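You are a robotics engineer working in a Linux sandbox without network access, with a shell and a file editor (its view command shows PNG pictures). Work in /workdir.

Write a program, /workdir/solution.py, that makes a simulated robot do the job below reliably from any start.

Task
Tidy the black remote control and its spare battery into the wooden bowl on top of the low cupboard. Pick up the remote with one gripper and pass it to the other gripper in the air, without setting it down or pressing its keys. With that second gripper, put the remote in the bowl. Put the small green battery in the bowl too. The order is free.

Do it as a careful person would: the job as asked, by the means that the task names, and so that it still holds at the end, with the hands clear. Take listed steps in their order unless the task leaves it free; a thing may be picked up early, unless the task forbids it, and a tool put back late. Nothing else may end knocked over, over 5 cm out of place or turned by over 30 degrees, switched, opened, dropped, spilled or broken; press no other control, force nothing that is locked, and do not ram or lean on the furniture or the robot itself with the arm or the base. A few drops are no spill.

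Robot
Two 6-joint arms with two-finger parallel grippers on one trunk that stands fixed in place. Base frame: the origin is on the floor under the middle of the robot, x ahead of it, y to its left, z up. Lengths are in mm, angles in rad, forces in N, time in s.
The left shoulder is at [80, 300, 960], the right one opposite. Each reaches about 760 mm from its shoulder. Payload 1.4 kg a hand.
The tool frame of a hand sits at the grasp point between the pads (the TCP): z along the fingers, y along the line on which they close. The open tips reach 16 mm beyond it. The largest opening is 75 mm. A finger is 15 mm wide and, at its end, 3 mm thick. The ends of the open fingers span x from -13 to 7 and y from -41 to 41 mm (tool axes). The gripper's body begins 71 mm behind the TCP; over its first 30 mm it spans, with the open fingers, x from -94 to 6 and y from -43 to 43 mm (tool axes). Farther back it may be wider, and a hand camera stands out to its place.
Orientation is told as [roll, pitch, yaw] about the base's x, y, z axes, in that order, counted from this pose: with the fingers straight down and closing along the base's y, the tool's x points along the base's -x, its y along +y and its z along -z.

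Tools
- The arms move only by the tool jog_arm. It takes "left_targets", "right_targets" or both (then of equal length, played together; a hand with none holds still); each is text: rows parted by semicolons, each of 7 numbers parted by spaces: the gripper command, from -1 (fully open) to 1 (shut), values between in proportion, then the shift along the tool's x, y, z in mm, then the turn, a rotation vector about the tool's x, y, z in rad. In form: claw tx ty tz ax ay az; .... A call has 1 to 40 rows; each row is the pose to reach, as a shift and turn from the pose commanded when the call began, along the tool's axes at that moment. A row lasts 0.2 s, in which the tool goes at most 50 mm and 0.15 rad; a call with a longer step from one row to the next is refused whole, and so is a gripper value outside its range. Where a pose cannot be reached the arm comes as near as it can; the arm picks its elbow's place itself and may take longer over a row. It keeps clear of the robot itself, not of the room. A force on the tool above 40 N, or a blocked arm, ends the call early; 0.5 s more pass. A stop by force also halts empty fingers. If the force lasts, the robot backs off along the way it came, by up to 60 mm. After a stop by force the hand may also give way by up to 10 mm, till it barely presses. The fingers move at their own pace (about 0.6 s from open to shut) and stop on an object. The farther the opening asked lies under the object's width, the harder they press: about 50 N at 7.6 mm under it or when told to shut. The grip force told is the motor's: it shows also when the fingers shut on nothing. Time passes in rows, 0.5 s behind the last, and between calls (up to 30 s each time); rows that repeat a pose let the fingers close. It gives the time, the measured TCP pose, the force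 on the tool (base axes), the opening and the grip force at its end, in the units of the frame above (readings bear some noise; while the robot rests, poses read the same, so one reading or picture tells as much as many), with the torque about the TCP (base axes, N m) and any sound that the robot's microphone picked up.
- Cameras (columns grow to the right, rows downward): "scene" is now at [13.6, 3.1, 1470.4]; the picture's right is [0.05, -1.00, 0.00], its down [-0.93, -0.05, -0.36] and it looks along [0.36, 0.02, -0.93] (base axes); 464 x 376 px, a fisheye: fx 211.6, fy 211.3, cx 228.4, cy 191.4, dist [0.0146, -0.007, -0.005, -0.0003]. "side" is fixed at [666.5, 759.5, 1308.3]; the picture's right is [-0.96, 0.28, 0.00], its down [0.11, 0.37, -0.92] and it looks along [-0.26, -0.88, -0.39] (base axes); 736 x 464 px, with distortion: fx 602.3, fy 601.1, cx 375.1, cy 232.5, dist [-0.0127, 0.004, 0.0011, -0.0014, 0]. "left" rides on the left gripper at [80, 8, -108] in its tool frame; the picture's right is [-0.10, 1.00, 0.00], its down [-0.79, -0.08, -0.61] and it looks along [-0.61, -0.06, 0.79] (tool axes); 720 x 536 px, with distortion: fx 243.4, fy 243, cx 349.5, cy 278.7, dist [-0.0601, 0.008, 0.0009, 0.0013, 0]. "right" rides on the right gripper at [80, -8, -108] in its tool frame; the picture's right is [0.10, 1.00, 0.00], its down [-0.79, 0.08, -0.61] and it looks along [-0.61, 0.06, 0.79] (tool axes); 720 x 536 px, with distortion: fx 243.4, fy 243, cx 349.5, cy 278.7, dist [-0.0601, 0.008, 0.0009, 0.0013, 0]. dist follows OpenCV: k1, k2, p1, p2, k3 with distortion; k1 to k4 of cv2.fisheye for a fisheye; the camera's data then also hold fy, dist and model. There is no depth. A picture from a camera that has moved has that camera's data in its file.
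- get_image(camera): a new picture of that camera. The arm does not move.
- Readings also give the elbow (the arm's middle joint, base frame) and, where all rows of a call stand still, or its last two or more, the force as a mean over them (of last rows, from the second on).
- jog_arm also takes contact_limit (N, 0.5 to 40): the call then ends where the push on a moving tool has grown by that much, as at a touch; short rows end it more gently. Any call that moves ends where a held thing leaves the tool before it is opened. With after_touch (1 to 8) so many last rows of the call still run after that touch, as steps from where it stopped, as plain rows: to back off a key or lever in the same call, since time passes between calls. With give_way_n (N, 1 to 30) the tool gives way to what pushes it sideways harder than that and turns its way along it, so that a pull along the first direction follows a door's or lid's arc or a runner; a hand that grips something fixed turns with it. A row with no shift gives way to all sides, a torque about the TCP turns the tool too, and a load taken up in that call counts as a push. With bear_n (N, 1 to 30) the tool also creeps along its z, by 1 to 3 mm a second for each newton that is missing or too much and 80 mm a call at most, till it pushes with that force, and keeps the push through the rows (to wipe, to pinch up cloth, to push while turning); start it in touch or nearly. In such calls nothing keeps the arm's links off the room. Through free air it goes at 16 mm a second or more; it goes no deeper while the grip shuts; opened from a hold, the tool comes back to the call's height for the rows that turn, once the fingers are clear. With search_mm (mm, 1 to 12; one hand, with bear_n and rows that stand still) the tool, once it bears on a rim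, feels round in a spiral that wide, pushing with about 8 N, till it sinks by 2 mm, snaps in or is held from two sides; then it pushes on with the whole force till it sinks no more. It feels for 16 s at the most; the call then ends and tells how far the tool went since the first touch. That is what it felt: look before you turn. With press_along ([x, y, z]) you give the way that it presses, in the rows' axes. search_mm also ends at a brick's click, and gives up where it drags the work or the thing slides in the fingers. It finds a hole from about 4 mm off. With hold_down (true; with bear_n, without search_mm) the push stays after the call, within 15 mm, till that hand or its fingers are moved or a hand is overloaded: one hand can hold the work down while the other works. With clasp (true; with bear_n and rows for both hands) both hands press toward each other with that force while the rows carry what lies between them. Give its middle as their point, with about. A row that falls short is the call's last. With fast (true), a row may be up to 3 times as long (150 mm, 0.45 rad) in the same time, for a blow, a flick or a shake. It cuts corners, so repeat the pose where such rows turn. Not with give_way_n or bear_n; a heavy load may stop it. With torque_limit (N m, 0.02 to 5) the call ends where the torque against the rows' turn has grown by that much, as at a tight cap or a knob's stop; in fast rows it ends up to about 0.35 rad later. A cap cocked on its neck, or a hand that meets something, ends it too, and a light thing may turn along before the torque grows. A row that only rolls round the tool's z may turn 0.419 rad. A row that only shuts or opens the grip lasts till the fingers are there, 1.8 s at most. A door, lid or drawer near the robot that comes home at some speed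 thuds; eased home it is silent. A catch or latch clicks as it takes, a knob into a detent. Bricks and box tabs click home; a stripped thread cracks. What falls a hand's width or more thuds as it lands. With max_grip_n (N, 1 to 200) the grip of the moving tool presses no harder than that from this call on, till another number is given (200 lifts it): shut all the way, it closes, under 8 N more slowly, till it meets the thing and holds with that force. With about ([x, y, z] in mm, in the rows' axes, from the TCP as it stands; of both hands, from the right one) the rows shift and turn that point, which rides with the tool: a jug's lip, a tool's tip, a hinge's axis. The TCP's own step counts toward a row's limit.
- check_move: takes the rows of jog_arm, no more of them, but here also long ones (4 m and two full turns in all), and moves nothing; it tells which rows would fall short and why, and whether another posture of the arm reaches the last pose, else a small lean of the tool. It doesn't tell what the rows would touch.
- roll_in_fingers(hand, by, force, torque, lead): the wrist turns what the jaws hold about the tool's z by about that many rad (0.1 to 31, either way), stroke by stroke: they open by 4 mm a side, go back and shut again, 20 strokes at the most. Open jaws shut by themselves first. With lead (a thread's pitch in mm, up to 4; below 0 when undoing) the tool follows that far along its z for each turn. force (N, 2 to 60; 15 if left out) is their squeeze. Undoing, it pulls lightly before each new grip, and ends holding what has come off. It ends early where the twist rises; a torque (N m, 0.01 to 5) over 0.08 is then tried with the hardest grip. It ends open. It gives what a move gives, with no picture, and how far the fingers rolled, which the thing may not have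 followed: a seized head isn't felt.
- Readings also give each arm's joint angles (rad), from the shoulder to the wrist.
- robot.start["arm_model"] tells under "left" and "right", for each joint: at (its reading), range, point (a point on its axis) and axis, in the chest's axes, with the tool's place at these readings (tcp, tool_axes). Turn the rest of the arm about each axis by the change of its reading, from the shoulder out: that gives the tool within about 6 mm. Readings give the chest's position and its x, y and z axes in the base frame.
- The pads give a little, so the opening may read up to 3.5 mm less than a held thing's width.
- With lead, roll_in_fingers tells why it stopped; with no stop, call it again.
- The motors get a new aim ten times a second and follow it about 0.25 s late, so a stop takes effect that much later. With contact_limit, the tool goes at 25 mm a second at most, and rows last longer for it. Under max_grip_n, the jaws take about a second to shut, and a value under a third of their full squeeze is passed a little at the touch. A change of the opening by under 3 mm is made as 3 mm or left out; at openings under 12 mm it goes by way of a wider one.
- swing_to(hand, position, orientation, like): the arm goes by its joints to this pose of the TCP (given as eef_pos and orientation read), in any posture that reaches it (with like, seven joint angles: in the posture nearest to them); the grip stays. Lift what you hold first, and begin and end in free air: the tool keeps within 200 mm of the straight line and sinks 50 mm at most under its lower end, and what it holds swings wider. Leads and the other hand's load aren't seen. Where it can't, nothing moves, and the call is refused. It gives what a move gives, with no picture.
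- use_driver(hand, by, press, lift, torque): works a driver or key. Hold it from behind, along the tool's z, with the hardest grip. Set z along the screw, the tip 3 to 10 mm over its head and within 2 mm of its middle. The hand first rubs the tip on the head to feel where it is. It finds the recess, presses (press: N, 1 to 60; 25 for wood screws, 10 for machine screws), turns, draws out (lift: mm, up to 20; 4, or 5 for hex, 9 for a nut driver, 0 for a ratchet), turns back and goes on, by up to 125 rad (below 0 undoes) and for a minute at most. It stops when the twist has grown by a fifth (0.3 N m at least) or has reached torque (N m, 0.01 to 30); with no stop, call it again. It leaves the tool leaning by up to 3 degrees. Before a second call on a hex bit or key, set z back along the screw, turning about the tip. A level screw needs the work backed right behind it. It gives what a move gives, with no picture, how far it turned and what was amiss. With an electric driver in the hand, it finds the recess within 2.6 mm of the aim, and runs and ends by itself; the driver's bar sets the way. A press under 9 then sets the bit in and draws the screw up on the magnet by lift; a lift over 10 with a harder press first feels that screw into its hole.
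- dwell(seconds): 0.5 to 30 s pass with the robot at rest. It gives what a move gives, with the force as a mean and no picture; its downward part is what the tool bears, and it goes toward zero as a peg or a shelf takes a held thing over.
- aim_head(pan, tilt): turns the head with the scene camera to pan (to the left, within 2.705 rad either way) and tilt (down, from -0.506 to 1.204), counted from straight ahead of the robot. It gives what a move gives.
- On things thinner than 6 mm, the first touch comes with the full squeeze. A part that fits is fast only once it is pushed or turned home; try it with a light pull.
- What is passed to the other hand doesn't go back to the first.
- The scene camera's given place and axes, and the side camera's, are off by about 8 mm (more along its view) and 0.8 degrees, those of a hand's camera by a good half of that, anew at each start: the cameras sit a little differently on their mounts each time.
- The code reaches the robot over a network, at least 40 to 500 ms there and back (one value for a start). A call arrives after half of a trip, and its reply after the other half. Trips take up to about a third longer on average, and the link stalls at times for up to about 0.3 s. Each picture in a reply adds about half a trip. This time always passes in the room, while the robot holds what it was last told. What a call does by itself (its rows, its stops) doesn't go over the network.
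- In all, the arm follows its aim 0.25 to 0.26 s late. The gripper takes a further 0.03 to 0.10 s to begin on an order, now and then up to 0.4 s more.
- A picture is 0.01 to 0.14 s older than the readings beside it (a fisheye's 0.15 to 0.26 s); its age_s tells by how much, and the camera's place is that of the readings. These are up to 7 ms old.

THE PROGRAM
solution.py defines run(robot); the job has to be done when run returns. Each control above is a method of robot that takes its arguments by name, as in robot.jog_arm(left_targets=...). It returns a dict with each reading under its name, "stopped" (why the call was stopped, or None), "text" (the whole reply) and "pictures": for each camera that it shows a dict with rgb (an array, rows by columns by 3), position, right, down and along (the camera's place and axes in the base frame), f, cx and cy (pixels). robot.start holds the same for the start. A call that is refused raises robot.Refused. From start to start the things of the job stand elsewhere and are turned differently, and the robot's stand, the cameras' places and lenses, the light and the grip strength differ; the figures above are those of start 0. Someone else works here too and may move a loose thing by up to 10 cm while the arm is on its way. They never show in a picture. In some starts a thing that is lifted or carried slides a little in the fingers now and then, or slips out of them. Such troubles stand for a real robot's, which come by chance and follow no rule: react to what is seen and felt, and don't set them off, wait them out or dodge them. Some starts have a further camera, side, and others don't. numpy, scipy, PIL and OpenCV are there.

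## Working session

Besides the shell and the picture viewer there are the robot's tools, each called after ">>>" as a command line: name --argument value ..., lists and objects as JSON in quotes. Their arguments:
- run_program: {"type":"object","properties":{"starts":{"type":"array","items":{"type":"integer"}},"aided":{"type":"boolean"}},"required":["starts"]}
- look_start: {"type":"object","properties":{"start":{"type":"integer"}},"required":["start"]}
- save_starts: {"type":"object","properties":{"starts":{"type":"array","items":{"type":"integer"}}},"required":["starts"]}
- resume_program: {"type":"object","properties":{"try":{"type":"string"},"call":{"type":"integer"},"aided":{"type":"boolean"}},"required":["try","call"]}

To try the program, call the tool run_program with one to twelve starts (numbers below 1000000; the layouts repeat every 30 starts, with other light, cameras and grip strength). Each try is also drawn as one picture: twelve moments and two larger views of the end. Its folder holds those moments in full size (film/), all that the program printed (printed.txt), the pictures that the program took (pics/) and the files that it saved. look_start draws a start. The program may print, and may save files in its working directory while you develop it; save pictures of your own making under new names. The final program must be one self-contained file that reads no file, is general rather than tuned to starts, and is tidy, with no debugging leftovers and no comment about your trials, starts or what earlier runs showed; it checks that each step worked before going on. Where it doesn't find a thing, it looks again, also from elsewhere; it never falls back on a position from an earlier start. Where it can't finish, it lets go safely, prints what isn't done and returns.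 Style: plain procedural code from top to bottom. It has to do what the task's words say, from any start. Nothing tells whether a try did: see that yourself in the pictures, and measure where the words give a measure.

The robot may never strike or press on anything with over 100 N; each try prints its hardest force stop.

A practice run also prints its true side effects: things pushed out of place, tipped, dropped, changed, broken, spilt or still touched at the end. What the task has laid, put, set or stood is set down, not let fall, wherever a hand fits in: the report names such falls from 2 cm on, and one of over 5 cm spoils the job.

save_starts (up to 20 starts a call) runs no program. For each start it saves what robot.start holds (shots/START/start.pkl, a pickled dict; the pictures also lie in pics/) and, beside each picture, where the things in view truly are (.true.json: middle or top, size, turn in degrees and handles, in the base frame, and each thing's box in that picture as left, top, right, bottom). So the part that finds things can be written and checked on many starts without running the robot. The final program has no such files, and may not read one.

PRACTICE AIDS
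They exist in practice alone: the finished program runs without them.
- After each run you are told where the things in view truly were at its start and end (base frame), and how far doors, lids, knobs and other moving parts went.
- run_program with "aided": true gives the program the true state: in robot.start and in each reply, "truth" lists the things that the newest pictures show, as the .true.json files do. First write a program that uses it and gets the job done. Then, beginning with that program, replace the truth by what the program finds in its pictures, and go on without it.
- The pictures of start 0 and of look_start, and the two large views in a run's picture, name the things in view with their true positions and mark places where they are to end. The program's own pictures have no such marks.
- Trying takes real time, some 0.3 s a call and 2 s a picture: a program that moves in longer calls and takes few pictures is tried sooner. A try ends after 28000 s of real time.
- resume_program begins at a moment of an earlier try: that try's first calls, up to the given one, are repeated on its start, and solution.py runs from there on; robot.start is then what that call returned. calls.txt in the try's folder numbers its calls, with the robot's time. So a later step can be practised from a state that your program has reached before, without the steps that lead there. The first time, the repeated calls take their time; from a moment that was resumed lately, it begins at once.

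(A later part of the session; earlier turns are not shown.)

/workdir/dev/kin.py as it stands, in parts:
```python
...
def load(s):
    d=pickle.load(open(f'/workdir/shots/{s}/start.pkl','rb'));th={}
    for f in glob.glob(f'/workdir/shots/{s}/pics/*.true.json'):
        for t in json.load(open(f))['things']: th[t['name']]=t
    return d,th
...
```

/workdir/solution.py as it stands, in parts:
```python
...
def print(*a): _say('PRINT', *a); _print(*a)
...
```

>>> run_program --starts '[42,49,48,2,52,53,54,55,58,34]' --aided true

```text
start 42: the program ran to its end; ended at 129 s after 64 calls; force stops 0; side effects: none; picture: runs/013_start42/film.png
truly, at the start (base frame, mm): remote control middle [567.0, -178.0, 809.0], turned 151.0 degrees; wooden salad bowl middle [505.0, 187.0, 855.0], turned 180.0 degrees; rechargeable battery middle [415.0, 40.0, 807.0], turned 139.0 degrees; remote control power key middle [535.0, -236.0, 820.0], slid to -0.0 (shut 0.0, open 2.0); remote control channel key middle [552.0, -206.0, 820.0], slid to -0.0 (shut 0.0, open 2.0); remote control volume up key middle [568.0, -176.0, 820.0], slid to -0.0 (shut 0.0, open 2.0); remote control volume down key middle [584.0, -146.0, 820.0], slid to -0.0 (shut 0.0, open 2.0); left games cupboard drawer middle [493.0, 325.0, 671.0], slid to 0.0 (shut 0.0, open 300.0); right games cupboard drawer middle [493.0, -125.0, 671.0], slid to 0.0 (shut 0.0, open 300.0); slate coaster middle [633.0, 322.0, 809.0], turned -93.0 degrees; slate coaster middle [632.0, 325.0, 803.0], turned -90.0 degrees; film disc middle [685.0, 435.0, 801.0], turned -180.0 degrees
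truly, at the end (base frame, mm): remote control middle [502.0, 190.0, 883.0], turned -52.0 degrees; wooden salad bowl middle [505.0, 187.0, 855.0], turned 180.0 degrees; rechargeable battery middle [506.0, 192.0, 815.0], turned -159.0 degrees; remote control volume down key middle [475.0, 167.0, 895.0], slid to -0.0 (shut 0.0, open 2.0); remote control volume up key middle [502.0, 188.0, 894.0], slid to -0.0 (shut 0.0, open 2.0); remote control channel key middle [528.0, 209.0, 894.0], slid to -0.0 (shut 0.0, open 2.0); remote control power key middle [555.0, 230.0, 893.0], slid to -0.0 (shut 0.0, open 2.0); left games cupboard drawer middle [493.0, 325.0, 671.0], slid to 0.0 (shut 0.0, open 300.0); slate coaster middle [633.0, 322.0, 809.0], turned -93.0 degrees; slate coaster middle [632.0, 325.0, 803.0], turned -90.0 degrees; film disc middle [685.0, 435.0, 801.0], turned -180.0 degrees
truly, parts that move: remote control power key slides from 0 (shut) to 2 (open) mm: -0 at the start, -0 to -0 on the way, -0 at the end; remote control channel key slides from 0 (shut) to 2 (open) mm: -0 at the start, -0 to -0 on the way, -0 at the end; remote control volume up key slides from 0 (shut) to 2 (open) mm: -0 at the start, -0 to -0 on the way, -0 at the end; remote control volume down key slides from 0 (shut) to 2 (open) mm: -0 at the start, -0 to -0 on the way, -0 at the end; left games cupboard drawer slides from 0 (shut) to 300 (open) mm: 0 at the start, 0 to 0 on the way, 0 at the end; right games cupboard drawer slides from 0 (shut) to 300 (open) mm: 0 at the start, 0 to 0 on the way, 0 at the end; lounge blind slat 29 turns from -75 (shut) to 75 (open) degrees: -22 at the start, -22 to -22 on the way, -22 at the end; lounge blind slat 28 turns from -75 (shut) to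 75 (open) degrees: -22 at the start, -22 to -22 on the way, -22 at the end
The remote is in the bowl.
The battery is in the bowl.

start 49: the program ran to its end; ended at 130 s after 70 calls; force stops 0; side effects: none; picture: runs/013_start49/film.png
truly, at the start (base frame, mm): remote control middle [462.0, -203.0, 809.0], turned -28.0 degrees; wooden salad bowl middle [465.0, 142.0, 855.0], turned -44.0 degrees; rechargeable battery middle [563.0, -68.0, 807.0], turned 100.0 degrees; remote control volume down key middle [445.0, -235.0, 820.0], slid to -0.0 (shut 0.0, open 2.0); remote control volume up key middle [461.0, -205.0, 820.0], slid to -0.0 (shut 0.0, open 2.0); remote control channel key middle [477.0, -175.0, 820.0], slid to -0.0 (shut 0.0, open 2.0); remote control power key middle [493.0, -145.0, 820.0], slid to -0.0 (shut 0.0, open 2.0); left games cupboard drawer middle [493.0, 325.0, 671.0], slid to 0.0 (shut 0.0, open 300.0); right games cupboard drawer middle [493.0, -125.0, 671.0], slid to 0.0 (shut 0.0, open 300.0); slate coaster middle [579.0, 398.0, 809.0], turned -93.0 degrees; slate coaster middle [578.0, 401.0, 803.0], turned -90.0 degrees; film disc middle [631.0, 511.0, 801.0], turned -180.0 degrees
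truly, at the end (base frame, mm): remote control middle [462.0, 146.0, 882.0], turned 60.0 degrees; wooden salad bowl middle [465.0, 142.0, 855.0], turned -44.0 degrees; rechargeable battery middle [454.0, 134.0, 815.0], turned 168.0 degrees; remote control power key middle [407.0, 177.0, 903.0], slid to -0.0 (shut 0.0, open 2.0); remote control channel key middle [436.0, 160.0, 898.0], slid to -0.0 (shut 0.0, open 2.0); remote control volume up key middle [465.0, 144.0, 893.0], slid to -0.0 (shut 0.0, open 2.0); slate coaster middle [579.0, 398.0, 809.0], turned -93.0 degrees; slate coaster middle [578.0, 401.0, 803.0], turned -90.0 degrees; remote control volume down key middle [495.0, 127.0, 888.0], slid to -0.0 (shut 0.0, open 2.0); left games cupboard drawer middle [493.0, 325.0, 671.0], slid to 0.0 (shut 0.0, open 300.0); film disc middle [631.0, 511.0, 801.0], turned -180.0 degrees
truly, parts that move: remote control volume down key slides from 0 (shut) to 2 (open) mm: -0 at the start, -0 to -0 on the way, -0 at the end; remote control volume up key slides from 0 (shut) to 2 (open) mm: -0 at the start, -0 to -0 on the way, -0 at the end; remote control channel key slides from 0 (shut) to 2 (open) mm: -0 at the start, -0 to -0 on the way, -0 at the end; remote control power key slides from 0 (shut) to 2 (open) mm: -0 at the start, -0 to -0 on the way, -0 at the end; left games cupboard drawer slides from 0 (shut) to 300 (open) mm: 0 at the start, 0 to 0 on the way, 0 at the end; right games cupboard drawer slides from 0 (shut) to 300 (open) mm: 0 at the start, 0 to 0 on the way, 0 at the end
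The remote is in the bowl.
The battery is in the bowl.

start 48: the program ran to its end; ended at 135 s after 67 calls; force stops 0; side effects: none; picture: runs/013_start48/film.png
truly, at the start (base frame, mm): remote control middle [495.0, -276.0, 809.0], turned 27.0 degrees; wooden salad bowl middle [551.0, 134.0, 855.0], turned 83.0 degrees; rechargeable battery middle [428.0, -45.0, 807.0], turned -118.0 degrees; remote control channel key middle [480.0, -248.0, 820.0], slid to -0.0 (shut 0.0, open 2.0); remote control volume up key middle [496.0, -278.0, 820.0], slid to -0.0 (shut 0.0, open 2.0); remote control power key middle [465.0, -217.0, 820.0], slid to -0.0 (shut 0.0, open 2.0); remote control volume down key middle [512.0, -308.0, 820.0], slid to -0.0 (shut 0.0, open 2.0); left games cupboard drawer middle [493.0, 325.0, 671.0], slid to 0.0 (shut 0.0, open 300.0); slate coaster middle [633.0, 333.0, 809.0], turned -93.0 degrees; slate coaster middle [632.0, 336.0, 803.0], turned -90.0 degrees; right games cupboard drawer middle [493.0, -125.0, 671.0], slid to 0.0 (shut 0.0, open 300.0); film disc middle [685.0, 445.0, 801.0], turned -180.0 degrees
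truly, at the end (base frame, mm): remote control middle [547.0, 134.0, 883.0], turned -111.0 degrees; wooden salad bowl middle [551.0, 134.0, 855.0], turned 83.0 degrees; rechargeable battery middle [526.0, 140.0, 815.0], turned 0.0 degrees; remote control volume down key middle [516.0, 147.0, 899.0], slid to -0.0 (shut 0.0, open 2.0); remote control volume up key middle [547.0, 135.0, 894.0], slid to -0.0 (shut 0.0, open 2.0); left games cupboard drawer middle [493.0, 325.0, 671.0], slid to 0.0 (shut 0.0, open 300.0); slate coaster middle [633.0, 333.0, 809.0], turned -93.0 degrees; slate coaster middle [632.0, 336.0, 803.0], turned -90.0 degrees; remote control channel key middle [578.0, 123.0, 889.0], slid to -0.0 (shut 0.0, open 2.0); film disc middle [685.0, 445.0, 801.0], turned -180.0 degrees; remote control power key middle [610.0, 111.0, 884.0], slid to -0.0 (shut 0.0, open 2.0)
truly, parts that move: remote control channel key slides from 0 (shut) to 2 (open) mm: -0 at the start, -0 to -0 on the way, -0 at the end; remote control volume up key slides from 0 (shut) to 2 (open) mm: -0 at the start, -0 to -0 on the way, -0 at the end; remote control power key slides from 0 (shut) to 2 (open) mm: -0 at the start, -0 to -0 on the way, -0 at the end; remote control volume down key slides from 0 (shut) to 2 (open) mm: -0 at the start, -0 to -0 on the way, -0 at the end; left games cupboard drawer slides from 0 (shut) to 300 (open) mm: 0 at the start, 0 to 0 on the way, 0 at the end; right games cupboard drawer slides from 0 (shut) to 300 (open) mm: 0 at the start, 0 to 0 on the way, 0 at the end; lounge blind slat 29 turns from -75 (shut) to 75 (open) degrees: -22 at the start, -22 to -22 on the way, -22 at the end; lounge blind slat 28 turns from -75 (shut) to 75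 (open) degrees: -22 at the start, -22 to -22 on the way, -22 at the end
The remote is in the bowl.
The battery is in the bowl.

start 2: the program ran to its end; ended at 163 s after 108 calls; force stops 0; side effects: none; picture: runs/013_start2/film.png
truly, at the start (base frame, mm): remote control middle [439.0, -270.0, 809.0], turned 14.0 degrees; wooden salad bowl middle [541.0, 81.0, 855.0], turned 81.0 degrees; rechargeable battery middle [547.0, -159.0, 807.0], turned 138.0 degrees; remote control volume up key middle [439.0, -272.0, 820.0], slid to -0.0 (shut 0.0, open 2.0); remote control volume down key middle [447.0, -305.0, 820.0], slid to -0.0 (shut 0.0, open 2.0); remote control channel key middle [432.0, -239.0, 820.0], slid to -0.0 (shut 0.0, open 2.0); remote control power key middle [424.0, -206.0, 820.0], slid to -0.0 (shut 0.0, open 2.0); slate coaster middle [583.0, 279.0, 809.0], turned -93.0 degrees; slate coaster middle [582.0, 282.0, 803.0], turned -90.0 degrees; left games cupboard drawer middle [443.0, 275.0, 671.0], slid to 0.0 (shut 0.0, open 300.0); right games cupboard drawer middle [443.0, -175.0, 671.0], slid to 0.0 (shut 0.0, open 300.0); film disc middle [635.0, 391.0, 801.0], turned -180.0 degrees
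truly, at the end (base frame, mm): remote control middle [535.0, 83.0, 882.0], turned 61.0 degrees; wooden salad bowl middle [541.0, 81.0, 855.0], turned 81.0 degrees; rechargeable battery middle [544.0, 100.0, 815.0], turned 167.0 degrees; remote control power key middle [481.0, 114.0, 907.0], slid to -0.0 (shut 0.0, open 2.0); slate coaster middle [583.0, 279.0, 809.0], turned -93.0 degrees; slate coaster middle [582.0, 282.0, 803.0], turned -90.0 degrees; left games cupboard drawer middle [443.0, 275.0, 671.0], slid to 0.0 (shut 0.0, open 300.0); film disc middle [635.0, 391.0, 801.0], turned -180.0 degrees; remote control channel key middle [510.0, 98.0, 900.0], slid to -0.0 (shut 0.0, open 2.0); remote control volume up key middle [539.0, 81.0, 893.0], slid to -0.0 (shut 0.0, open 2.0); right games cupboard drawer middle [443.0, -175.0, 671.0], slid to 0.0 (shut 0.0, open 300.0); remote control volume down key middle [568.0, 65.0, 886.0], slid to -0.0 (shut 0.0, open 2.0)
truly, parts that move: remote control volume up key slides from 0 (shut) to 2 (open) mm: -0 at the start, -0 to -0 on the way, -0 at the end; remote control volume down key slides from 0 (shut) to 2 (open) mm: -0 at the start, -0 to -0 on the way, -0 at the end; remote control channel key slides from 0 (shut) to 2 (open) mm: -0 at the start, -0 to -0 on the way, -0 at the end; remote control power key slides from 0 (shut) to 2 (open) mm: -0 at the start, -0 to -0 on the way, -0 at the end; left games cupboard drawer slides from 0 (shut) to 300 (open) mm: 0 at the start, 0 to 0 on the way, 0 at the end; right games cupboard drawer slides from 0 (shut) to 300 (open) mm: 0 at the start, 0 to 0 on the way, 0 at the end; lounge blind slat 29 turns from -75 (shut) to 75 (open) degrees: -22 at the start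, -22 to -22 on the way, -22 at the end; lounge blind slat 28 turns from -75 (shut) to 75 (open) degrees: -22 at the start, -22 to -22 on the way, -22 at the end
Setback: stopped in row 1 (right hand): the held thing left the tool; the commanded pose is now the measured one
The remote is in the bowl.
The battery is in the bowl.

start 52: the program ran to its end; ended at 139 s after 80 calls; force stops 0; side effects: none; picture: runs/013_start52/film.png
truly, at the start (base frame, mm): remote control middle [563.0, -251.0, 809.0], turned -172.0 degrees; wooden salad bowl middle [505.0, 194.0, 855.0], turned 180.0 degrees; rechargeable battery middle [421.0, -115.0, 807.0], turned -55.0 degrees; remote control channel key middle [567.0, -283.0, 820.0], slid to -0.0 (shut 0.0, open 2.0); remote control volume up key middle [563.0, -249.0, 820.0], slid to -0.0 (shut 0.0, open 2.0); remote control power key middle [572.0, -316.0, 820.0], slid to -0.0 (shut 0.0, open 2.0); remote control volume down key middle [558.0, -215.0, 820.0], slid to -0.0 (shut 0.0, open 2.0); left games cupboard drawer middle [493.0, 325.0, 671.0], slid to 0.0 (shut 0.0, open 300.0); right games cupboard drawer middle [493.0, -125.0, 671.0], slid to 0.0 (shut 0.0, open 300.0); slate coaster middle [633.0, 330.0, 809.0], turned -93.0 degrees; slate coaster middle [632.0, 333.0, 803.0], turned -90.0 degrees; film disc middle [685.0, 442.0, 801.0], turned -180.0 degrees
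truly, at the end (base frame, mm): remote control middle [501.0, 194.0, 882.0], turned -77.0 degrees; wooden salad bowl middle [505.0, 194.0, 855.0], turned 180.0 degrees; rechargeable battery middle [494.0, 190.0, 815.0], turned 141.0 degrees; remote control volume down key middle [468.0, 185.0, 899.0], slid to -0.0 (shut 0.0, open 2.0); remote control volume up key middle [501.0, 193.0, 894.0], slid to -0.0 (shut 0.0, open 2.0); remote control channel key middle [533.0, 201.0, 888.0], slid to -0.0 (shut 0.0, open 2.0); remote control power key middle [566.0, 209.0, 883.0], slid to -0.0 (shut 0.0, open 2.0); left games cupboard drawer middle [493.0, 325.0, 671.0], slid to 0.0 (shut 0.0, open 300.0); slate coaster middle [633.0, 330.0, 809.0], turned -93.0 degrees; film disc middle [685.0, 442.0, 801.0], turned -180.0 degrees
truly, parts that move: remote control channel key slides from 0 (shut) to 2 (open) mm: -0 at the start, -0 to -0 on the way, -0 at the end; remote control volume up key slides from 0 (shut) to 2 (open) mm: -0 at the start, -0 to -0 on the way, -0 at the end; remote control power key slides from 0 (shut) to 2 (open) mm: -0 at the start, -0 to -0 on the way, -0 at the end; remote control volume down key slides from 0 (shut) to 2 (open) mm: -0 at the start, -0 to -0 on the way, -0 at the end; left games cupboard drawer slides from 0 (shut) to 300 (open) mm: 0 at the start, 0 to 0 on the way, 0 at the end; right games cupboard drawer slides from 0 (shut) to 300 (open) mm: 0 at the start, 0 to 0 on the way, 0 at the end; lounge blind slat 29 turns from -75 (shut) to 75 (open) degrees: -22 at the start, -22 to -22 on the way, -22 at the end; lounge blind slat 28 turns from -75 (shut) to 75 (open) degrees: -22 at the start, -22 to -22 on the way, -22 at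 the end
The remote is in the bowl.
The battery is in the bowl.

start 53: the program ran to its end; ended at 99 s after 64 calls; force stops 0; side effects: none; picture: runs/013_start53/film.png
truly, at the start (base frame, mm): remote control middle [660.0, -236.0, 809.0], turned 142.0 degrees; wooden salad bowl middle [517.0, 377.0, 855.0], turned -80.0 degrees; rechargeable battery middle [496.0, 21.0, 807.0], turned -63.0 degrees; remote control power key middle [619.0, -288.0, 820.0], slid to -0.0 (shut 0.0, open 2.0); remote control channel key middle [640.0, -261.0, 820.0], slid to -0.0 (shut 0.0, open 2.0); remote control volume up key middle [661.0, -234.0, 820.0], slid to -0.0 (shut 0.0, open 2.0); remote control volume down key middle [682.0, -208.0, 820.0], slid to -0.0 (shut 0.0, open 2.0); left games cupboard drawer middle [543.0, 375.0, 671.0], slid to 0.0 (shut 0.0, open 300.0); right games cupboard drawer middle [543.0, -75.0, 671.0], slid to 0.0 (shut 0.0, open 300.0); slate coaster middle [711.0, 448.0, 809.0], turned -93.0 degrees; slate coaster middle [710.0, 451.0, 803.0], turned -90.0 degrees
truly, at the end (base frame, mm): remote control middle [515.0, 379.0, 881.0], turned -110.0 degrees; wooden salad bowl middle [517.0, 377.0, 855.0], turned -81.0 degrees; rechargeable battery middle [500.0, 382.0, 815.0], turned -59.0 degrees; remote control volume down key middle [482.0, 391.0, 897.0], slid to -0.0 (shut 0.0, open 2.0); remote control volume up key middle [514.0, 379.0, 893.0], slid to -0.0 (shut 0.0, open 2.0); remote control channel key middle [545.0, 367.0, 889.0], slid to -0.0 (shut 0.0, open 2.0); remote control power key middle [577.0, 356.0, 886.0], slid to -0.0 (shut 0.0, open 2.0); left games cupboard drawer middle [543.0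, 375.0, 671.0], slid to 0.0 (shut 0.0, open 300.0); slate coaster middle [711.0, 448.0, 809.0], turned -93.0 degrees; slate coaster middle [710.0, 451.0, 803.0], turned -90.0 degrees
truly, parts that move: remote control power key slides from 0 (shut) to 2 (open) mm: -0 at the start, -0 to -0 on the way, -0 at the end; remote control channel key slides from 0 (shut) to 2 (open) mm: -0 at the start, -0 to -0 on the way, -0 at the end; remote control volume up key slides from 0 (shut) to 2 (open) mm: -0 at the start, -0 to -0 on the way, -0 at the end; remote control volume down key slides from 0 (shut) to 2 (open) mm: -0 at the start, -0 to -0 on the way, -0 at the end; left games cupboard drawer slides from 0 (shut) to 300 (open) mm: 0 at the start, 0 to 0 on the way, 0 at the end; right games cupboard drawer slides from 0 (shut) to 300 (open) mm: 0 at the start, 0 to 0 on the way, 0 at the end
The remote is in the bowl.
The battery is in the bowl.

start 54: the program ran to its end; ended at 121 s after 64 calls; force stops 0; side effects: none; picture: runs/013_start54/film.png
truly, at the start (base frame, mm): remote control middle [448.0, -249.0, 809.0], turned 110.0 degrees; wooden salad bowl middle [506.0, 179.0, 855.0], turned -18.0 degrees; rechargeable battery middle [522.0, -57.0, 807.0], turned 148.0 degrees; remote control power key middle [386.0, -272.0, 820.0], slid to -0.0 (shut 0.0, open 2.0); remote control channel key middle [418.0, -260.0, 820.0], slid to -0.0 (shut 0.0, open 2.0); remote control volume up key middle [450.0, -248.0, 820.0], slid to -0.0 (shut 0.0, open 2.0); remote control volume down key middle [482.0, -237.0, 820.0], slid to -0.0 (shut 0.0, open 2.0); slate coaster middle [581.0, 398.0, 809.0], turned -93.0 degrees; slate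 coaster middle [580.0, 401.0, 803.0], turned -90.0 degrees; left games cupboard drawer middle [493.0, 325.0, 671.0], slid to 0.0 (shut 0.0, open 300.0); film disc middle [633.0, 511.0, 801.0], turned -180.0 degrees; right games cupboard drawer middle [493.0, -125.0, 671.0], slid to 0.0 (shut 0.0, open 300.0); lounge blind slat 29 middle [915.0, 201.0, 956.0], turned to -22.0 degrees (shut -75.0, open 75.0); lounge blind slat 28 middle [915.0, 201.0, 1000.0], turned to -22.0 degrees (shut -75.0, open 75.0)
truly, at the end (base frame, mm): remote control middle [503.0, 185.0, 882.0], turned -110.0 degrees; wooden salad bowl middle [506.0, 179.0, 855.0], turned -18.0 degrees; rechargeable battery middle [503.0, 186.0, 815.0], turned 163.0 degrees; remote control volume down key middle [471.0, 195.0, 899.0], slid to -0.0 (shut 0.0, open 2.0); remote control volume up key middle [503.0, 184.0, 893.0], slid to -0.0 (shut 0.0, open 2.0); slate coaster middle [581.0, 398.0, 809.0], turned -93.0 degrees; slate coaster middle [580.0, 401.0, 803.0], turned -90.0 degrees; remote control channel key middle [534.0, 173.0, 887.0], slid to -0.0 (shut 0.0, open 2.0); remote control power key middle [566.0, 162.0, 881.0], slid to -0.0 (shut 0.0, open 2.0); left games cupboard drawer middle [493.0, 325.0, 671.0], slid to 0.0 (shut 0.0, open 300.0); film disc middle [633.0, 511.0, 801.0], turned -180.0 degrees
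truly, parts that move: remote control power key slides from 0 (shut) to 2 (open) mm: -0 at the start, -0 to -0 on the way, -0 at the end; remote control channel key slides from 0 (shut) to 2 (open) mm: -0 at the start, -0 to -0 on the way, -0 at the end; remote control volume up key slides from 0 (shut) to 2 (open) mm: -0 at the start, -0 to -0 on the way, -0 at the end; remote control volume down key slides from 0 (shut) to 2 (open) mm: -0 at the start, -0 to -0 on the way, -0 at the end; left games cupboard drawer slides from 0 (shut) to 300 (open) mm: 0 at the start, 0 to 0 on the way, 0 at the end; right games cupboard drawer slides from 0 (shut) to 300 (open) mm: 0 at the start, 0 to 0 on the way, 0 at the end; lounge blind slat 29 turns from -75 (shut) to 75 (open) degrees: -22 at the start, -22 to -22 on the way, -22 at the end; lounge blind slat 28 turns from -75 (shut) to 75 (open) degrees: -22 at the start, -22 to -22 on the way, -22 at the end
The remote is in the bowl.
The battery is in the bowl.

start 55: the program ran to its end; ended at 111 s after 64 calls; force stops 0; side effects: none; picture: runs/013_start55/film.png
truly, at the start (base frame, mm): remote control middle [472.0, -101.0, 809.0], turned 64.0 degrees; wooden salad bowl middle [435.0, 263.0, 855.0], turned 180.0 degrees; rechargeable battery middle [421.0, 104.0, 807.0], turned 78.0 degrees; slate coaster middle [563.0, 398.0, 809.0], turned -93.0 degrees; slate coaster middle [562.0, 401.0, 803.0], turned -90.0 degrees; remote control volume down key middle [504.0, -117.0, 820.0], slid to -0.0 (shut 0.0, open 2.0); remote control volume up key middle [474.0, -102.0, 820.0], slid to -0.0 (shut 0.0, open 2.0); remote control channel key middle [443.0, -87.0, 820.0], slid to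 -0.0 (shut 0.0, open 2.0); remote control power key middle [413.0, -72.0, 820.0], slid to -0.0 (shut 0.0, open 2.0); left games cupboard drawer middle [493.0, 325.0, 671.0], slid to 0.0 (shut 0.0, open 300.0); right games cupboard drawer middle [493.0, -125.0, 671.0], slid to 0.0 (shut 0.0, open 300.0); film disc middle [615.0, 511.0, 801.0], turned -180.0 degrees
truly, at the end (base frame, mm): remote control middle [432.0, 264.0, 883.0], turned -75.0 degrees; wooden salad bowl middle [435.0, 263.0, 855.0], turned 180.0 degrees; rechargeable battery middle [422.0, 259.0, 815.0], turned 123.0 degrees; remote control volume down key middle [398.0, 255.0, 897.0], slid to -0.0 (shut 0.0, open 2.0); remote control volume up key middle [431.0, 263.0, 895.0], slid to -0.0 (shut 0.0, open 2.0); remote control channel key middle [464.0, 272.0, 892.0], slid to -0.0 (shut 0.0, open 2.0); remote control power key middle [497.0, 280.0, 890.0], slid to -0.0 (shut 0.0, open 2.0); slate coaster middle [563.0, 398.0, 809.0], turned -93.0 degrees; slate coaster middle [562.0, 401.0, 803.0], turned -90.0 degrees; left games cupboard drawer middle [493.0, 325.0, 671.0], slid to 0.0 (shut 0.0, open 300.0); film disc middle [615.0, 511.0, 801.0], turned -180.0 degrees
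truly, parts that move: remote control volume down key slides from 0 (shut) to 2 (open) mm: -0 at the start, -0 to -0 on the way, -0 at the end; remote control volume up key slides from 0 (shut) to 2 (open) mm: -0 at the start, -0 to -0 on the way, -0 at the end; remote control channel key slides from 0 (shut) to 2 (open) mm: -0 at the start, -0 to -0 on the way, -0 at the end; remote control power key slides from 0 (shut) to 2 (open) mm: -0 at the start, -0 to -0 on the way, -0 at the end; left games cupboard drawer slides from 0 (shut) to 300 (open) mm: 0 at the start, 0 to 0 on the way, 0 at the end; right games cupboard drawer slides from 0 (shut) to 300 (open) mm: 0 at the start, 0 to 0 on the way, 0 at the end
The remote is in the bowl.
The battery is in the bowl.

start 58: the program ran to its end; ended at 113 s after 71 calls; force stops 0; side effects: none; picture: runs/013_start58/film.png
truly, at the start (base frame, mm): remote control middle [390.0, -278.0, 809.0], turned -5.0 degrees; wooden salad bowl middle [452.0, 212.0, 855.0], turned -86.0 degrees; rechargeable battery middle [435.0, 60.0, 807.0], turned 111.0 degrees; remote control volume down key middle [387.0, -314.0, 820.0], slid to -0.0 (shut 0.0, open 2.0); remote control volume up key middle [390.0, -280.0, 820.0], slid to -0.0 (shut 0.0, open 2.0); remote control channel key middle [393.0, -246.0, 820.0], slid to -0.0 (shut 0.0, open 2.0); remote control power key middle [396.0, -212.0, 820.0], slid to -0.0 (shut 0.0, open 2.0); left games cupboard drawer middle [443.0, 325.0, 671.0], slid to 0.0 (shut 0.0, open 300.0); slate coaster middle [628.0, 398.0, 809.0], turned -93.0 degrees; slate coaster middle [627.0, 401.0, 803.0], turned -90.0 degrees; right games cupboard drawer middle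 [443.0, -125.0, 671.0], slid to 0.0 (shut 0.0, open 300.0); film disc middle [680.0, 511.0, 801.0], turned -180.0 degrees
truly, at the end (base frame, mm): remote control middle [451.0, 216.0, 883.0], turned 47.0 degrees; wooden salad bowl middle [452.0, 212.0, 855.0], turned -86.0 degrees; rechargeable battery middle [460.0, 213.0, 815.0], turned 155.0 degrees; remote control power key middle [402.0, 258.0, 903.0], slid to -0.0 (shut 0.0, open 2.0); remote control channel key middle [427.0, 236.0, 898.0], slid to -0.0 (shut 0.0, open 2.0); remote control volume up key middle [452.0, 213.0, 894.0], slid to -0.0 (shut 0.0, open 2.0); remote control volume down key middle [477.0, 190.0, 889.0], slid to -0.0 (shut 0.0, open 2.0); left games cupboard drawer middle [443.0, 325.0, 671.0], slid to 0.0 (shut 0.0, open 300.0); slate coaster middle [628.0, 398.0, 809.0], turned -93.0 degrees; slate coaster middle [627.0, 401.0, 803.0], turned -90.0 degrees; film disc middle [680.0, 511.0, 801.0], turned -180.0 degrees; right games cupboard drawer middle [443.0, -125.0, 671.0], slid to 0.0 (shut 0.0, open 300.0)
truly, parts that move: remote control volume down key slides from 0 (shut) to 2 (open) mm: -0 at the start, -0 to -0 on the way, -0 at the end; remote control volume up key slides from 0 (shut) to 2 (open) mm: -0 at the start, -0 to -0 on the way, -0 at the end; remote control channel key slides from 0 (shut) to 2 (open) mm: -0 at the start, -0 to -0 on the way, -0 at the end; remote control power key slides from 0 (shut) to 2 (open) mm: -0 at the start, -0 to -0 on the way, -0 at the end; left games cupboard drawer slides from 0 (shut) to 300 (open) mm: 0 at the start, 0 to 0 on the way, 0 at the end; right games cupboard drawer slides from 0 (shut) to 300 (open) mm: 0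 at the start, 0 to 0 on the way, 0 at the end; lounge blind slat 29 turns from -75 (shut) to 75 (open) degrees: -22 at the start, -22 to -22 on the way, -22 at the end; lounge blind slat 28 turns from -75 (shut) to 75 (open) degrees: -22 at the start, -22 to -22 on the way, -22 at the end
The remote is in the bowl.
The battery is in the bowl.

start 34: the program ran to its end; ended at 136 s after 66 calls; force stops 0; side effects: none; picture: runs/013_start34/film.png
truly, at the start (base frame, mm): remote control middle [455.0, -150.0, 809.0], turned -40.0 degrees; wooden salad bowl middle [409.0, 263.0, 855.0], turned 179.0 degrees; rechargeable battery middle [519.0, -22.0, 807.0], turned -53.0 degrees; remote control volume down key middle [432.0, -178.0, 820.0], slid to -0.0 (shut 0.0, open 2.0); remote control volume up key middle [454.0, -152.0, 820.0], slid to -0.0 (shut 0.0, open 2.0); remote control channel key middle [476.0, -125.0, 820.0], slid to -0.0 (shut 0.0, open 2.0); slate coaster middle [546.0, 448.0, 809.0], turned -93.0 degrees; slate coaster middle [545.0, 451.0, 803.0], turned -90.0 degrees; left games cupboard drawer middle [443.0, 375.0, 671.0], slid to 0.0 (shut 0.0, open 300.0); remote control power key middle [497.0, -99.0, 820.0], slid to -0.0 (shut 0.0, open 2.0); right games cupboard drawer middle [443.0, -75.0, 671.0], slid to 0.0 (shut 0.0, open 300.0); film disc middle [598.0, 561.0, 801.0], turned -180.0 degrees
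truly, at the end (base frame, mm): remote control middle [411.0, 262.0, 883.0], turned 165.0 degrees; wooden salad bowl middle [409.0, 263.0, 855.0], turned 179.0 degrees; rechargeable battery middle [415.0, 262.0, 815.0], turned 92.0 degrees; remote control volume down key middle [419.0, 297.0, 894.0], slid to -0.0 (shut 0.0, open 2.0); remote control volume up key middle [410.0, 264.0, 895.0], slid to -0.0 (shut 0.0, open 2.0); remote control channel key middle [402.0, 232.0, 895.0], slid to -0.0 (shut 0.0, open 2.0); remote control power key middle [393.0, 199.0, 895.0], slid to -0.0 (shut 0.0, open 2.0); slate coaster middle [546.0, 448.0, 809.0], turned -93.0 degrees; left games cupboard drawer middle [443.0, 375.0, 671.0], slid to 0.0 (shut 0.0, open 300.0); film disc middle [598.0, 561.0, 801.0], turned -180.0 degrees
truly, parts that move: remote control volume down key slides from 0 (shut) to 2 (open) mm: -0 at the start, -0 to -0 on the way, -0 at the end; remote control volume up key slides from 0 (shut) to 2 (open) mm: -0 at the start, -0 to -0 on the way, -0 at the end; remote control channel key slides from 0 (shut) to 2 (open) mm: -0 at the start, -0 to -0 on the way, -0 at the end; left games cupboard drawer slides from 0 (shut) to 300 (open) mm: 0 at the start, 0 to 0 on the way, 0 at the end; remote control power key slides from 0 (shut) to 2 (open) mm: -0 at the start, -0 to -0 on the way, -0 at the end; right games cupboard drawer slides from 0 (shut) to 300 (open) mm: 0 at the start, 0 to 0 on the way, 0 at the end
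The remote is in the bowl.
The battery is in the bowl.
```

```bash
cd /workdir/dev; python - <<'E'
from lib import *
L=pickle.load(open('/workdir/runs/012_start48/log.pkl','rb'))
e=[e for e in L if e[0]=='call' and e[1]==11][0]
src=f'''import numpy as np
from scipy.spatial.transform import Rotation as R
ROWS={e[3]['left_targets']!r}
def pose(r):
    T=np.eye(4);T[:3,:3]=R.from_rotvec(r[4:]).as_matrix();T[:3,3]=r[1:4];return T
def run(robot):
    rows=[pose([float(v) for v in r.split()]) for r in ROWS.split(';')]
    at=np.eye(4)
    for i in range(0,len(rows),2):
        ch=[np.linalg.inv(at)@T for T in rows[i:i+2]]; at=rows[i:i+2][-1]
        r=robot.jog_arm(left_targets='; '.join('-1 '+' '.join('%.4f'%v for v in (*T[:3,3],*R.from_matrix(T[:3,:3]).as_rotvec())) for T in ch))
        g=robot.get_image(camera='scene')
        print(i,r['time_s'],r['left_eef_pos'],r['left_wrist_force'],[[round(v) for v in t['centre']] for t in g['truth'] if 'bowl' in t['name']])
'''
open('/workdir/solution.py','w').write(src)
E
```

```text
(no output)
```

>>> resume_program --try "012_start48" --call 10 --aided true

```text
start 48: the program ran to its end; ended at 37 s after 22 calls; force stops 0; side effects: none; picture: runs/014_start48/film.png
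truly, at the start (base frame, mm): remote control middle [495.0, -276.0, 809.0], turned 27.0 degrees; wooden salad bowl middle [551.0, 134.0, 855.0], turned 83.0 degrees; rechargeable battery middle [428.0, -45.0, 807.0], turned -118.0 degrees; remote control channel key middle [480.0, -248.0, 820.0], slid to -0.0 (shut 0.0, open 2.0); remote control volume up key middle [496.0, -278.0, 820.0], slid to -0.0 (shut 0.0, open 2.0); remote control power key middle [465.0, -217.0, 820.0], slid to -0.0 (shut 0.0, open 2.0); remote control volume down key middle [512.0, -308.0, 820.0], slid to -0.0 (shut 0.0, open 2.0); left games cupboard drawer middle [493.0, 325.0, 671.0], slid to 0.0 (shut 0.0, open 300.0); slate coaster middle [633.0, 333.0, 809.0], turned -93.0 degrees; slate coaster middle [632.0, 336.0, 803.0], turned -90.0 degrees; right games cupboard drawer middle [493.0, -125.0, 671.0], slid to 0.0 (shut 0.0, open 300.0); film disc middle [685.0, 445.0, 801.0], turned -180.0 degrees
truly, at the end (base frame, mm): remote control middle [495.0, -276.0, 809.0], turned 27.0 degrees; wooden salad bowl middle [604.0, 48.0, 855.0], turned 86.0 degrees; rechargeable battery middle [428.0, -45.0, 807.0], turned -118.0 degrees; remote control power key middle [465.0, -217.0, 820.0], slid to -0.0 (shut 0.0, open 2.0); remote control channel key middle [480.0, -248.0, 820.0], slid to -0.0 (shut 0.0, open 2.0); right games cupboard drawer middle [493.0, -125.0, 671.0], slid to 0.0 (shut 0.0, open 300.0); remote control volume down key middle [512.0, -308.0, 820.0], slid to -0.0 (shut 0.0, open 2.0); remote control volume up key middle [496.0, -278.0, 820.0], slid to -0.0 (shut 0.0, open 2.0); left games cupboard drawer middle [493.0, 325.0, 671.0], slid to 0.0 (shut 0.0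, open 300.0); slate coaster middle [633.0, 333.0, 809.0], turned -93.0 degrees; slate coaster middle [632.0, 336.0, 803.0], turned -90.0 degrees
truly, parts that move: remote control channel key slides from 0 (shut) to 2 (open) mm: -0 at the start, -0 to -0 on the way, -0 at the end; remote control volume up key slides from 0 (shut) to 2 (open) mm: -0 at the start, -0 to -0 on the way, -0 at the end; remote control power key slides from 0 (shut) to 2 (open) mm: -0 at the start, -0 to -0 on the way, -0 at the end; remote control volume down key slides from 0 (shut) to 2 (open) mm: -0 at the start, -0 to -0 on the way, -0 at the end; left games cupboard drawer slides from 0 (shut) to 300 (open) mm: 0 at the start, 0 to 0 on the way, 0 at the end; right games cupboard drawer slides from 0 (shut) to 300 (open) mm: 0 at the start, 0 to 0 on the way, 0 at the end
0 18.3 [346.1, 375.0, 994.2] [-7.4, -0.4, -4.3] [[551, 134, 855]]
2 20.0 [378.5, 342.1, 996.8] [-7.0, -0.4, -4.0] [[551, 134, 855]]
4 21.9 [406.7, 300.2, 997.9] [-6.4, 0.1, -2.9] [[551, 134, 855]]
6 23.8 [427.9, 253.3, 996.4] [-8.6, 2.1, -4.4] [[551, 134, 855]]
8 25.5 [442.9, 201.6, 992.9] [-9.1, 3.7, -5.3] [[551, 134, 855]]
10 27.3 [449.3, 145.3, 987.7] [3.1, -0.8, 2.3] [[601, 54, 857]]
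12 29.1 [444.3, 87.5, 981.1] [-6.9, 4.5, -1.6] [[604, 48, 855]]
14 30.9 [430.6, 28.2, 972.3] [-4.8, 4.8, -0.5] [[604, 48, 855]]
16 32.8 [406.4, -29.2, 961.8] [-10.4, 9.7, -3.4] [[604, 48, 855]]
18 34.6 [409.0, -30.1, 912.4] [7.1, -8.6, 1.1] [[604, 48, 855]]
20 36.1 [407.2, -27.7, 893.0] [1.0, -1.8, 0.5] [[604, 48, 855]]
```

```bash
cd /workdir && ./build.sh dev && wc -l src/*.py solution.py && cat build.sh && cat src/1_model.py
```

```text
1188 lines
   227 src/1_model.py
   162 src/2_motion.py
   237 src/3_vision.py
   174 src/4_plan.py
   318 src/5_task.py
  1188 solution.py
  2306 total
#!/bin/bash
cd /workdir
python - "$1" <<'P'
import glob,sys
parts=[open(f).read().strip('\n') for f in sorted(glob.glob('src/[0-9]_*.py'))]
s='\n\n\n'.join(parts)+'\n'
if sys.argv[1]=='dev': s+=open('dev/wrap.py').read()
open('solution.py','w').write(s); compile(s,'solution.py','exec'); print(len(s.splitlines()),'lines')
P
"""Tidy the remote control and its spare battery into the wooden bowl.

The battery goes in first. Then the hand far from the bowl picks up the remote by one end
and passes it to the other hand, which lays it in the bowl. The head camera finds the things
roughly; every grip and every setting down is aimed with the camera of the hand that does it.

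Lengths are in mm. A pose is a 4 x 4 matrix. A thing's x runs along its length, its z is up.
"""
from functools import lru_cache
from itertools import combinations, product
from types import SimpleNamespace

import cv2
import numpy as np
from scipy.ndimage import distance_transform_edt, map_coordinates
from scipy.optimize import least_squares, minimize
from scipy.spatial import ConvexHull, cKDTree
from scipy.spatial.transform import Rotation

DEG = np.pi / 180
HANDS = ("left", "right")
GIVER, TAKER = "right", "left"
MOST_STEPS, MOST_SETBACKS = 30, 7

# The cupboard and the things.
TOP = 800.0
AREA = (250.0, 880.0, -520.0, 760.0)
LOOKOUTS = (("left", 450, 380), ("left", 640, 330), ("left", 600, 60), ("left", 430, 80),
            ("right", 430, -260), ("right", 620, -260), ("right", 600, -50))
LENGTH = {"remote": 180.0, "battery": 50.0}
WIDTH = {"remote": 48.0, "battery": 14.0}
HEIGHT = {"remote": 18.0, "battery": 14.0}
REST_Z = {"remote": TOP + 9, "battery": TOP + 7, "bowl": TOP + 110}
IN_BOWL_Z = {"remote": -29.0, "battery": -93.0}
# The bowl's profile as radius and height; its origin is the middle of the rim.
BOWL_OUTSIDE = np.array([(50, -110), (52, -100), (70, -85), (87, -65), (101, -40), (108, -12), (109, -2)], float)
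BOWL_INSIDE = np.array([(0, -99), (33, -98), (50, -91), (65, -79), (81, -61), (94, -39), (101, -12), (102, 0)], float)

# The arms: shoulder, links, joint limits and the lag that friction leaves in each joint.
SIDE = {"left": 1.0, "right": -1.0}
SHOULDER = {hand: np.array([60.0, 300.0 * SIDE[hand], 960.0]) for hand in HANDS}
SHOULDER_OUT, UPPER_ARM, FOREARM, ELBOW_KINK, WRIST = 20.0, 264.0, 252.24, 0.2402, 74.0
WRIST_TO_TCP = np.array([44.0, 0.0, 166.3])
JOINT_LOW = np.array([-2.58, -1.53, 0.04, -1.53, 0.04, -2.05])
JOINT_HIGH = np.array([3.01, 2.05, 3.05, 1.53, 3.10, 2.05])
FRICTION_LAG = np.array([0.004, 0.011, 0.010, 0.007, 0.005, 0.006])
OPEN = 75.0
PINCH = np.array([1.0, 0.0, 10.0])
HOVER_FAR, HOVER_NEAR = 80.0, 38.0
RELEASE, PRESS = 15.0, 8.0


class Setback(Exception):
    """A step did not work; the job goes on from a fresh look."""


# ---------------------------------------------------------------- geometry

def turn(x=0.0, y=0.0, z=0.0):
    return Rotation.from_rotvec([x, y, z]).as_matrix()


def turn_of(rotation):
    return Rotation.from_matrix(rotation).as_rotvec()


def pose_of(position=(0, 0, 0), rotation=np.eye(3)):
    pose = np.eye(4)
    pose[:3, :3], pose[:3, 3] = rotation, position
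    return pose


def inverse(pose):
    return pose_of(-pose[:3, :3].T @ pose[:3, 3], pose[:3, :3].T)


def placed(pose, points):
    return np.asarray(points, float) @ pose[:3, :3].T + pose[:3, 3]


def shifted(pose, by):
    return pose_of(pose[:3, 3] + by, pose[:3, :3])


def turned(pose, rotation, about):
    return pose_of(about + rotation @ (pose[:3, 3] - about), rotation @ pose[:3, :3])


def apart(a, b):
    """The distance and the angle between two poses."""
    return np.linalg.norm(a[:3, 3] - b[:3, 3]), np.linalg.norm(turn_of(a[:3, :3].T @ b[:3, :3]))


def unit(vectors):
    return vectors / np.linalg.norm(vectors, axis=-1, keepdims=True)


def attitude(yaw=0.0, tilt=0.0, roll=0.0):
    """Tool axes with the fingers down; tilt swings them towards the yaw direction, camera low."""
    return turn(z=yaw) @ turn(x=roll) @ turn(y=-tilt) @ np.diag([-1.0, 1.0, -1.0])


def box(xs, ys, zs):
    return np.array(list(product(xs, ys, zs)), float)


def ring(radius, count):
    angles = np.arange(count) * 2 * np.pi / count
    return radius * np.c_[np.cos(angles), np.sin(angles)]


def filled(parts, spacing):
    """Points spread through convex parts that are given by their corners."""
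    points = np.vstack([np.linspace(a, b, 2 + int(np.linalg.norm(b - a) / spacing))
                        for part in parts for a, b in combinations(part, 2)])
    points = np.vstack([*parts, points])
    return points[np.unique(np.round(points / spacing), axis=0, return_index=True)[1]]


CORNERS = {
    "remote": np.vstack([box((-90, 90), (-20, 20), (-6, 6)), box((-86, 86), (-24, 24), (-6, 6)),
                         box((-86, 86), (-21, 21), (-9, 9))]),
    "battery": np.array([(x, y, z) for x in (-24.3, 24.3) for y, z in ring(6.9, 16)]),
    "bowl": np.array([(x, y, z) for radius, z in BOWL_OUTSIDE for x, y in ring(radius, 48)]),
}
BODY = {name: filled([box((-LENGTH[name] / 2, LENGTH[name] / 2), (-WIDTH[name] / 2, WIDTH[name] / 2),
                          (-HEIGHT[name] / 2, HEIGHT[name] / 2))], 10) for name in LENGTH}


def hand_parts(gap):
    """The fingers, their heels, the body and the wrist as convex parts, in the tool's axes."""
    parts = []
    for side in (-1, 1):
        inner, tip, outer = side * gap / 2, side * (gap / 2 + 3), side * (gap / 2 + 22)
        parts.append(np.vstack([box((-3, 8), (inner, tip), (15,)), box((-57, 8), (inner, outer), (-48, -70))]))
        parts.append(box((-95, -57), (inner, outer), (-56, -70)))
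    return parts + [box((-94, 8), (-43, 43), (-66, -101)), box((-74, -14), (-29, 29), (-101, -200))]


@lru_cache(maxsize=None)
def hand_cloud(gap):
    camera = [box((79, 100), (-17, 17), (-110, -130)), box((-14, 80), (0,), (-120,))]
    return filled(hand_parts(gap) + camera, 12)


def bowl_distances(profile, hollow):
    """A table, by radius and height, of the distance to the bowl from within it or from outside."""
    radius, height = np.meshgrid(np.arange(300.0), np.arange(-150.0, 200.0), indexing="ij")
    within = radius < np.interp(height, profile[:, 1], profile[:, 0])
    free = (within if hollow else ~within) | (height > 0)
    return distance_transform_edt(free) - distance_transform_edt(~free)


BOWL_DISTANCE = {True: bowl_distances(BOWL_INSIDE, True), False: bowl_distances(BOWL_OUTSIDE, False)}


def bowl_clearance(points, middle, hollow=False):
    offset = points - middle
    place = [np.hypot(offset[..., 0], offset[..., 1]), offset[..., 2] + 150]
    return map_coordinates(BOWL_DISTANCE[hollow], place, order=1, mode="nearest").min(axis=-1)


def thing_clearance(points, name, pose):
    half = np.array([LENGTH[name], WIDTH[name], HEIGHT[name] + 6]) / 2
    beyond = np.abs(placed(inverse(pose), points)) - half
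    return (np.linalg.norm(np.maximum(beyond, 0), axis=1) + np.minimum(beyond.max(axis=1), 0)).min()


# ---------------------------------------------------------------- kinematics

def tool_at(hand, joints):
    swing, shoulder, elbow, pitch, yaw, roll = joints
    plane = turn(z=-SIDE[hand] * swing)
    bend, down = shoulder + elbow - ELBOW_KINK, shoulder + elbow + pitch - np.pi / 2
    out = SHOULDER_OUT + UPPER_ARM * np.sin(shoulder) + FOREARM * np.sin(bend) + WRIST * np.cos(down)
    up = UPPER_ARM * np.cos(shoulder) + FOREARM * np.cos(bend) - WRIST * np.sin(down)
    axes = (plane @ turn(y=down) @ turn(z=SIDE[hand] * (yaw - np.pi / 2)) @ turn(y=np.pi / 2)
            @ turn(z=-SIDE[hand] * roll))
    return pose_of(SHOULDER[hand] + plane @ [out, 0, up] + axes @ WRIST_TO_TCP, axes)


def joints_for(hand, tool):
    """The joint angles for a tool pose, and the spare reach in mm (negative: out of reach)."""
    wrist = tool[:3, 3] - tool[:3, :3] @ WRIST_TO_TCP - SHOULDER[hand]
    swing = np.arctan2(wrist[1], wrist[0])
    x, _, z = (turn(z=-swing) @ tool[:3, :3]).T
    down = np.arctan2(-z[2], z[0])
    level = np.array([-np.sin(down), 0, -np.cos(down)])
    roll = np.arctan2(level @ np.cross(x, z), level @ x)
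    out = np.hypot(wrist[0], wrist[1]) - SHOULDER_OUT - WRIST * np.cos(down)
    up = wrist[2] + WRIST * np.sin(down)
    span = np.hypot(out, up)
    bend = np.arccos(np.clip((span ** 2 - UPPER_ARM ** 2 - FOREARM ** 2) / (2 * UPPER_ARM * FOREARM), -1, 1))
    shoulder = np.arctan2(out, up) - np.arctan2(FOREARM * np.sin(bend), UPPER_ARM + FOREARM * np.cos(bend))
    elbow = bend + ELBOW_KINK
    joints = np.array([-SIDE[hand] * swing, shoulder, elbow, down + np.pi / 2 - shoulder - elbow,
                       np.pi / 2 + SIDE[hand] * np.arcsin(np.clip(z[1], -1, 1)), -SIDE[hand] * roll])
    to_limit = min((joints - JOINT_LOW).min(), (JOINT_HIGH - joints).min())
    return joints, min(UPPER_ARM + FOREARM - span, 130 * to_limit)


def spare_reach(hand, tool):
    return joints_for(hand, tool)[1]


def outward(hand, position):
    return unit((position - SHOULDER[hand]) * [1, 1, 0])


def bearing(hand, position):
    x, y, _ = outward(hand, position)
    return np.arctan2(y, x)


def raised(hand, tool, rise):
    """The pose that much higher, tipped outwards and then drawn in as far as the reach demands."""
    tool = shifted(tool, [0, 0, rise])
    out = outward(hand, tool[:3, 3])
    for _ in range(60):
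        if spare_reach(hand, tool) >= 7:
            break
        if tool[:3, 2] @ out < 0.5:
            tool = turned(tool, turn(*(1.5 * DEG * np.cross(out, [0, 0, 1]))), tool[:3, 3])
        else:
            tool = shifted(tool, -5 * out)
    return tool
```

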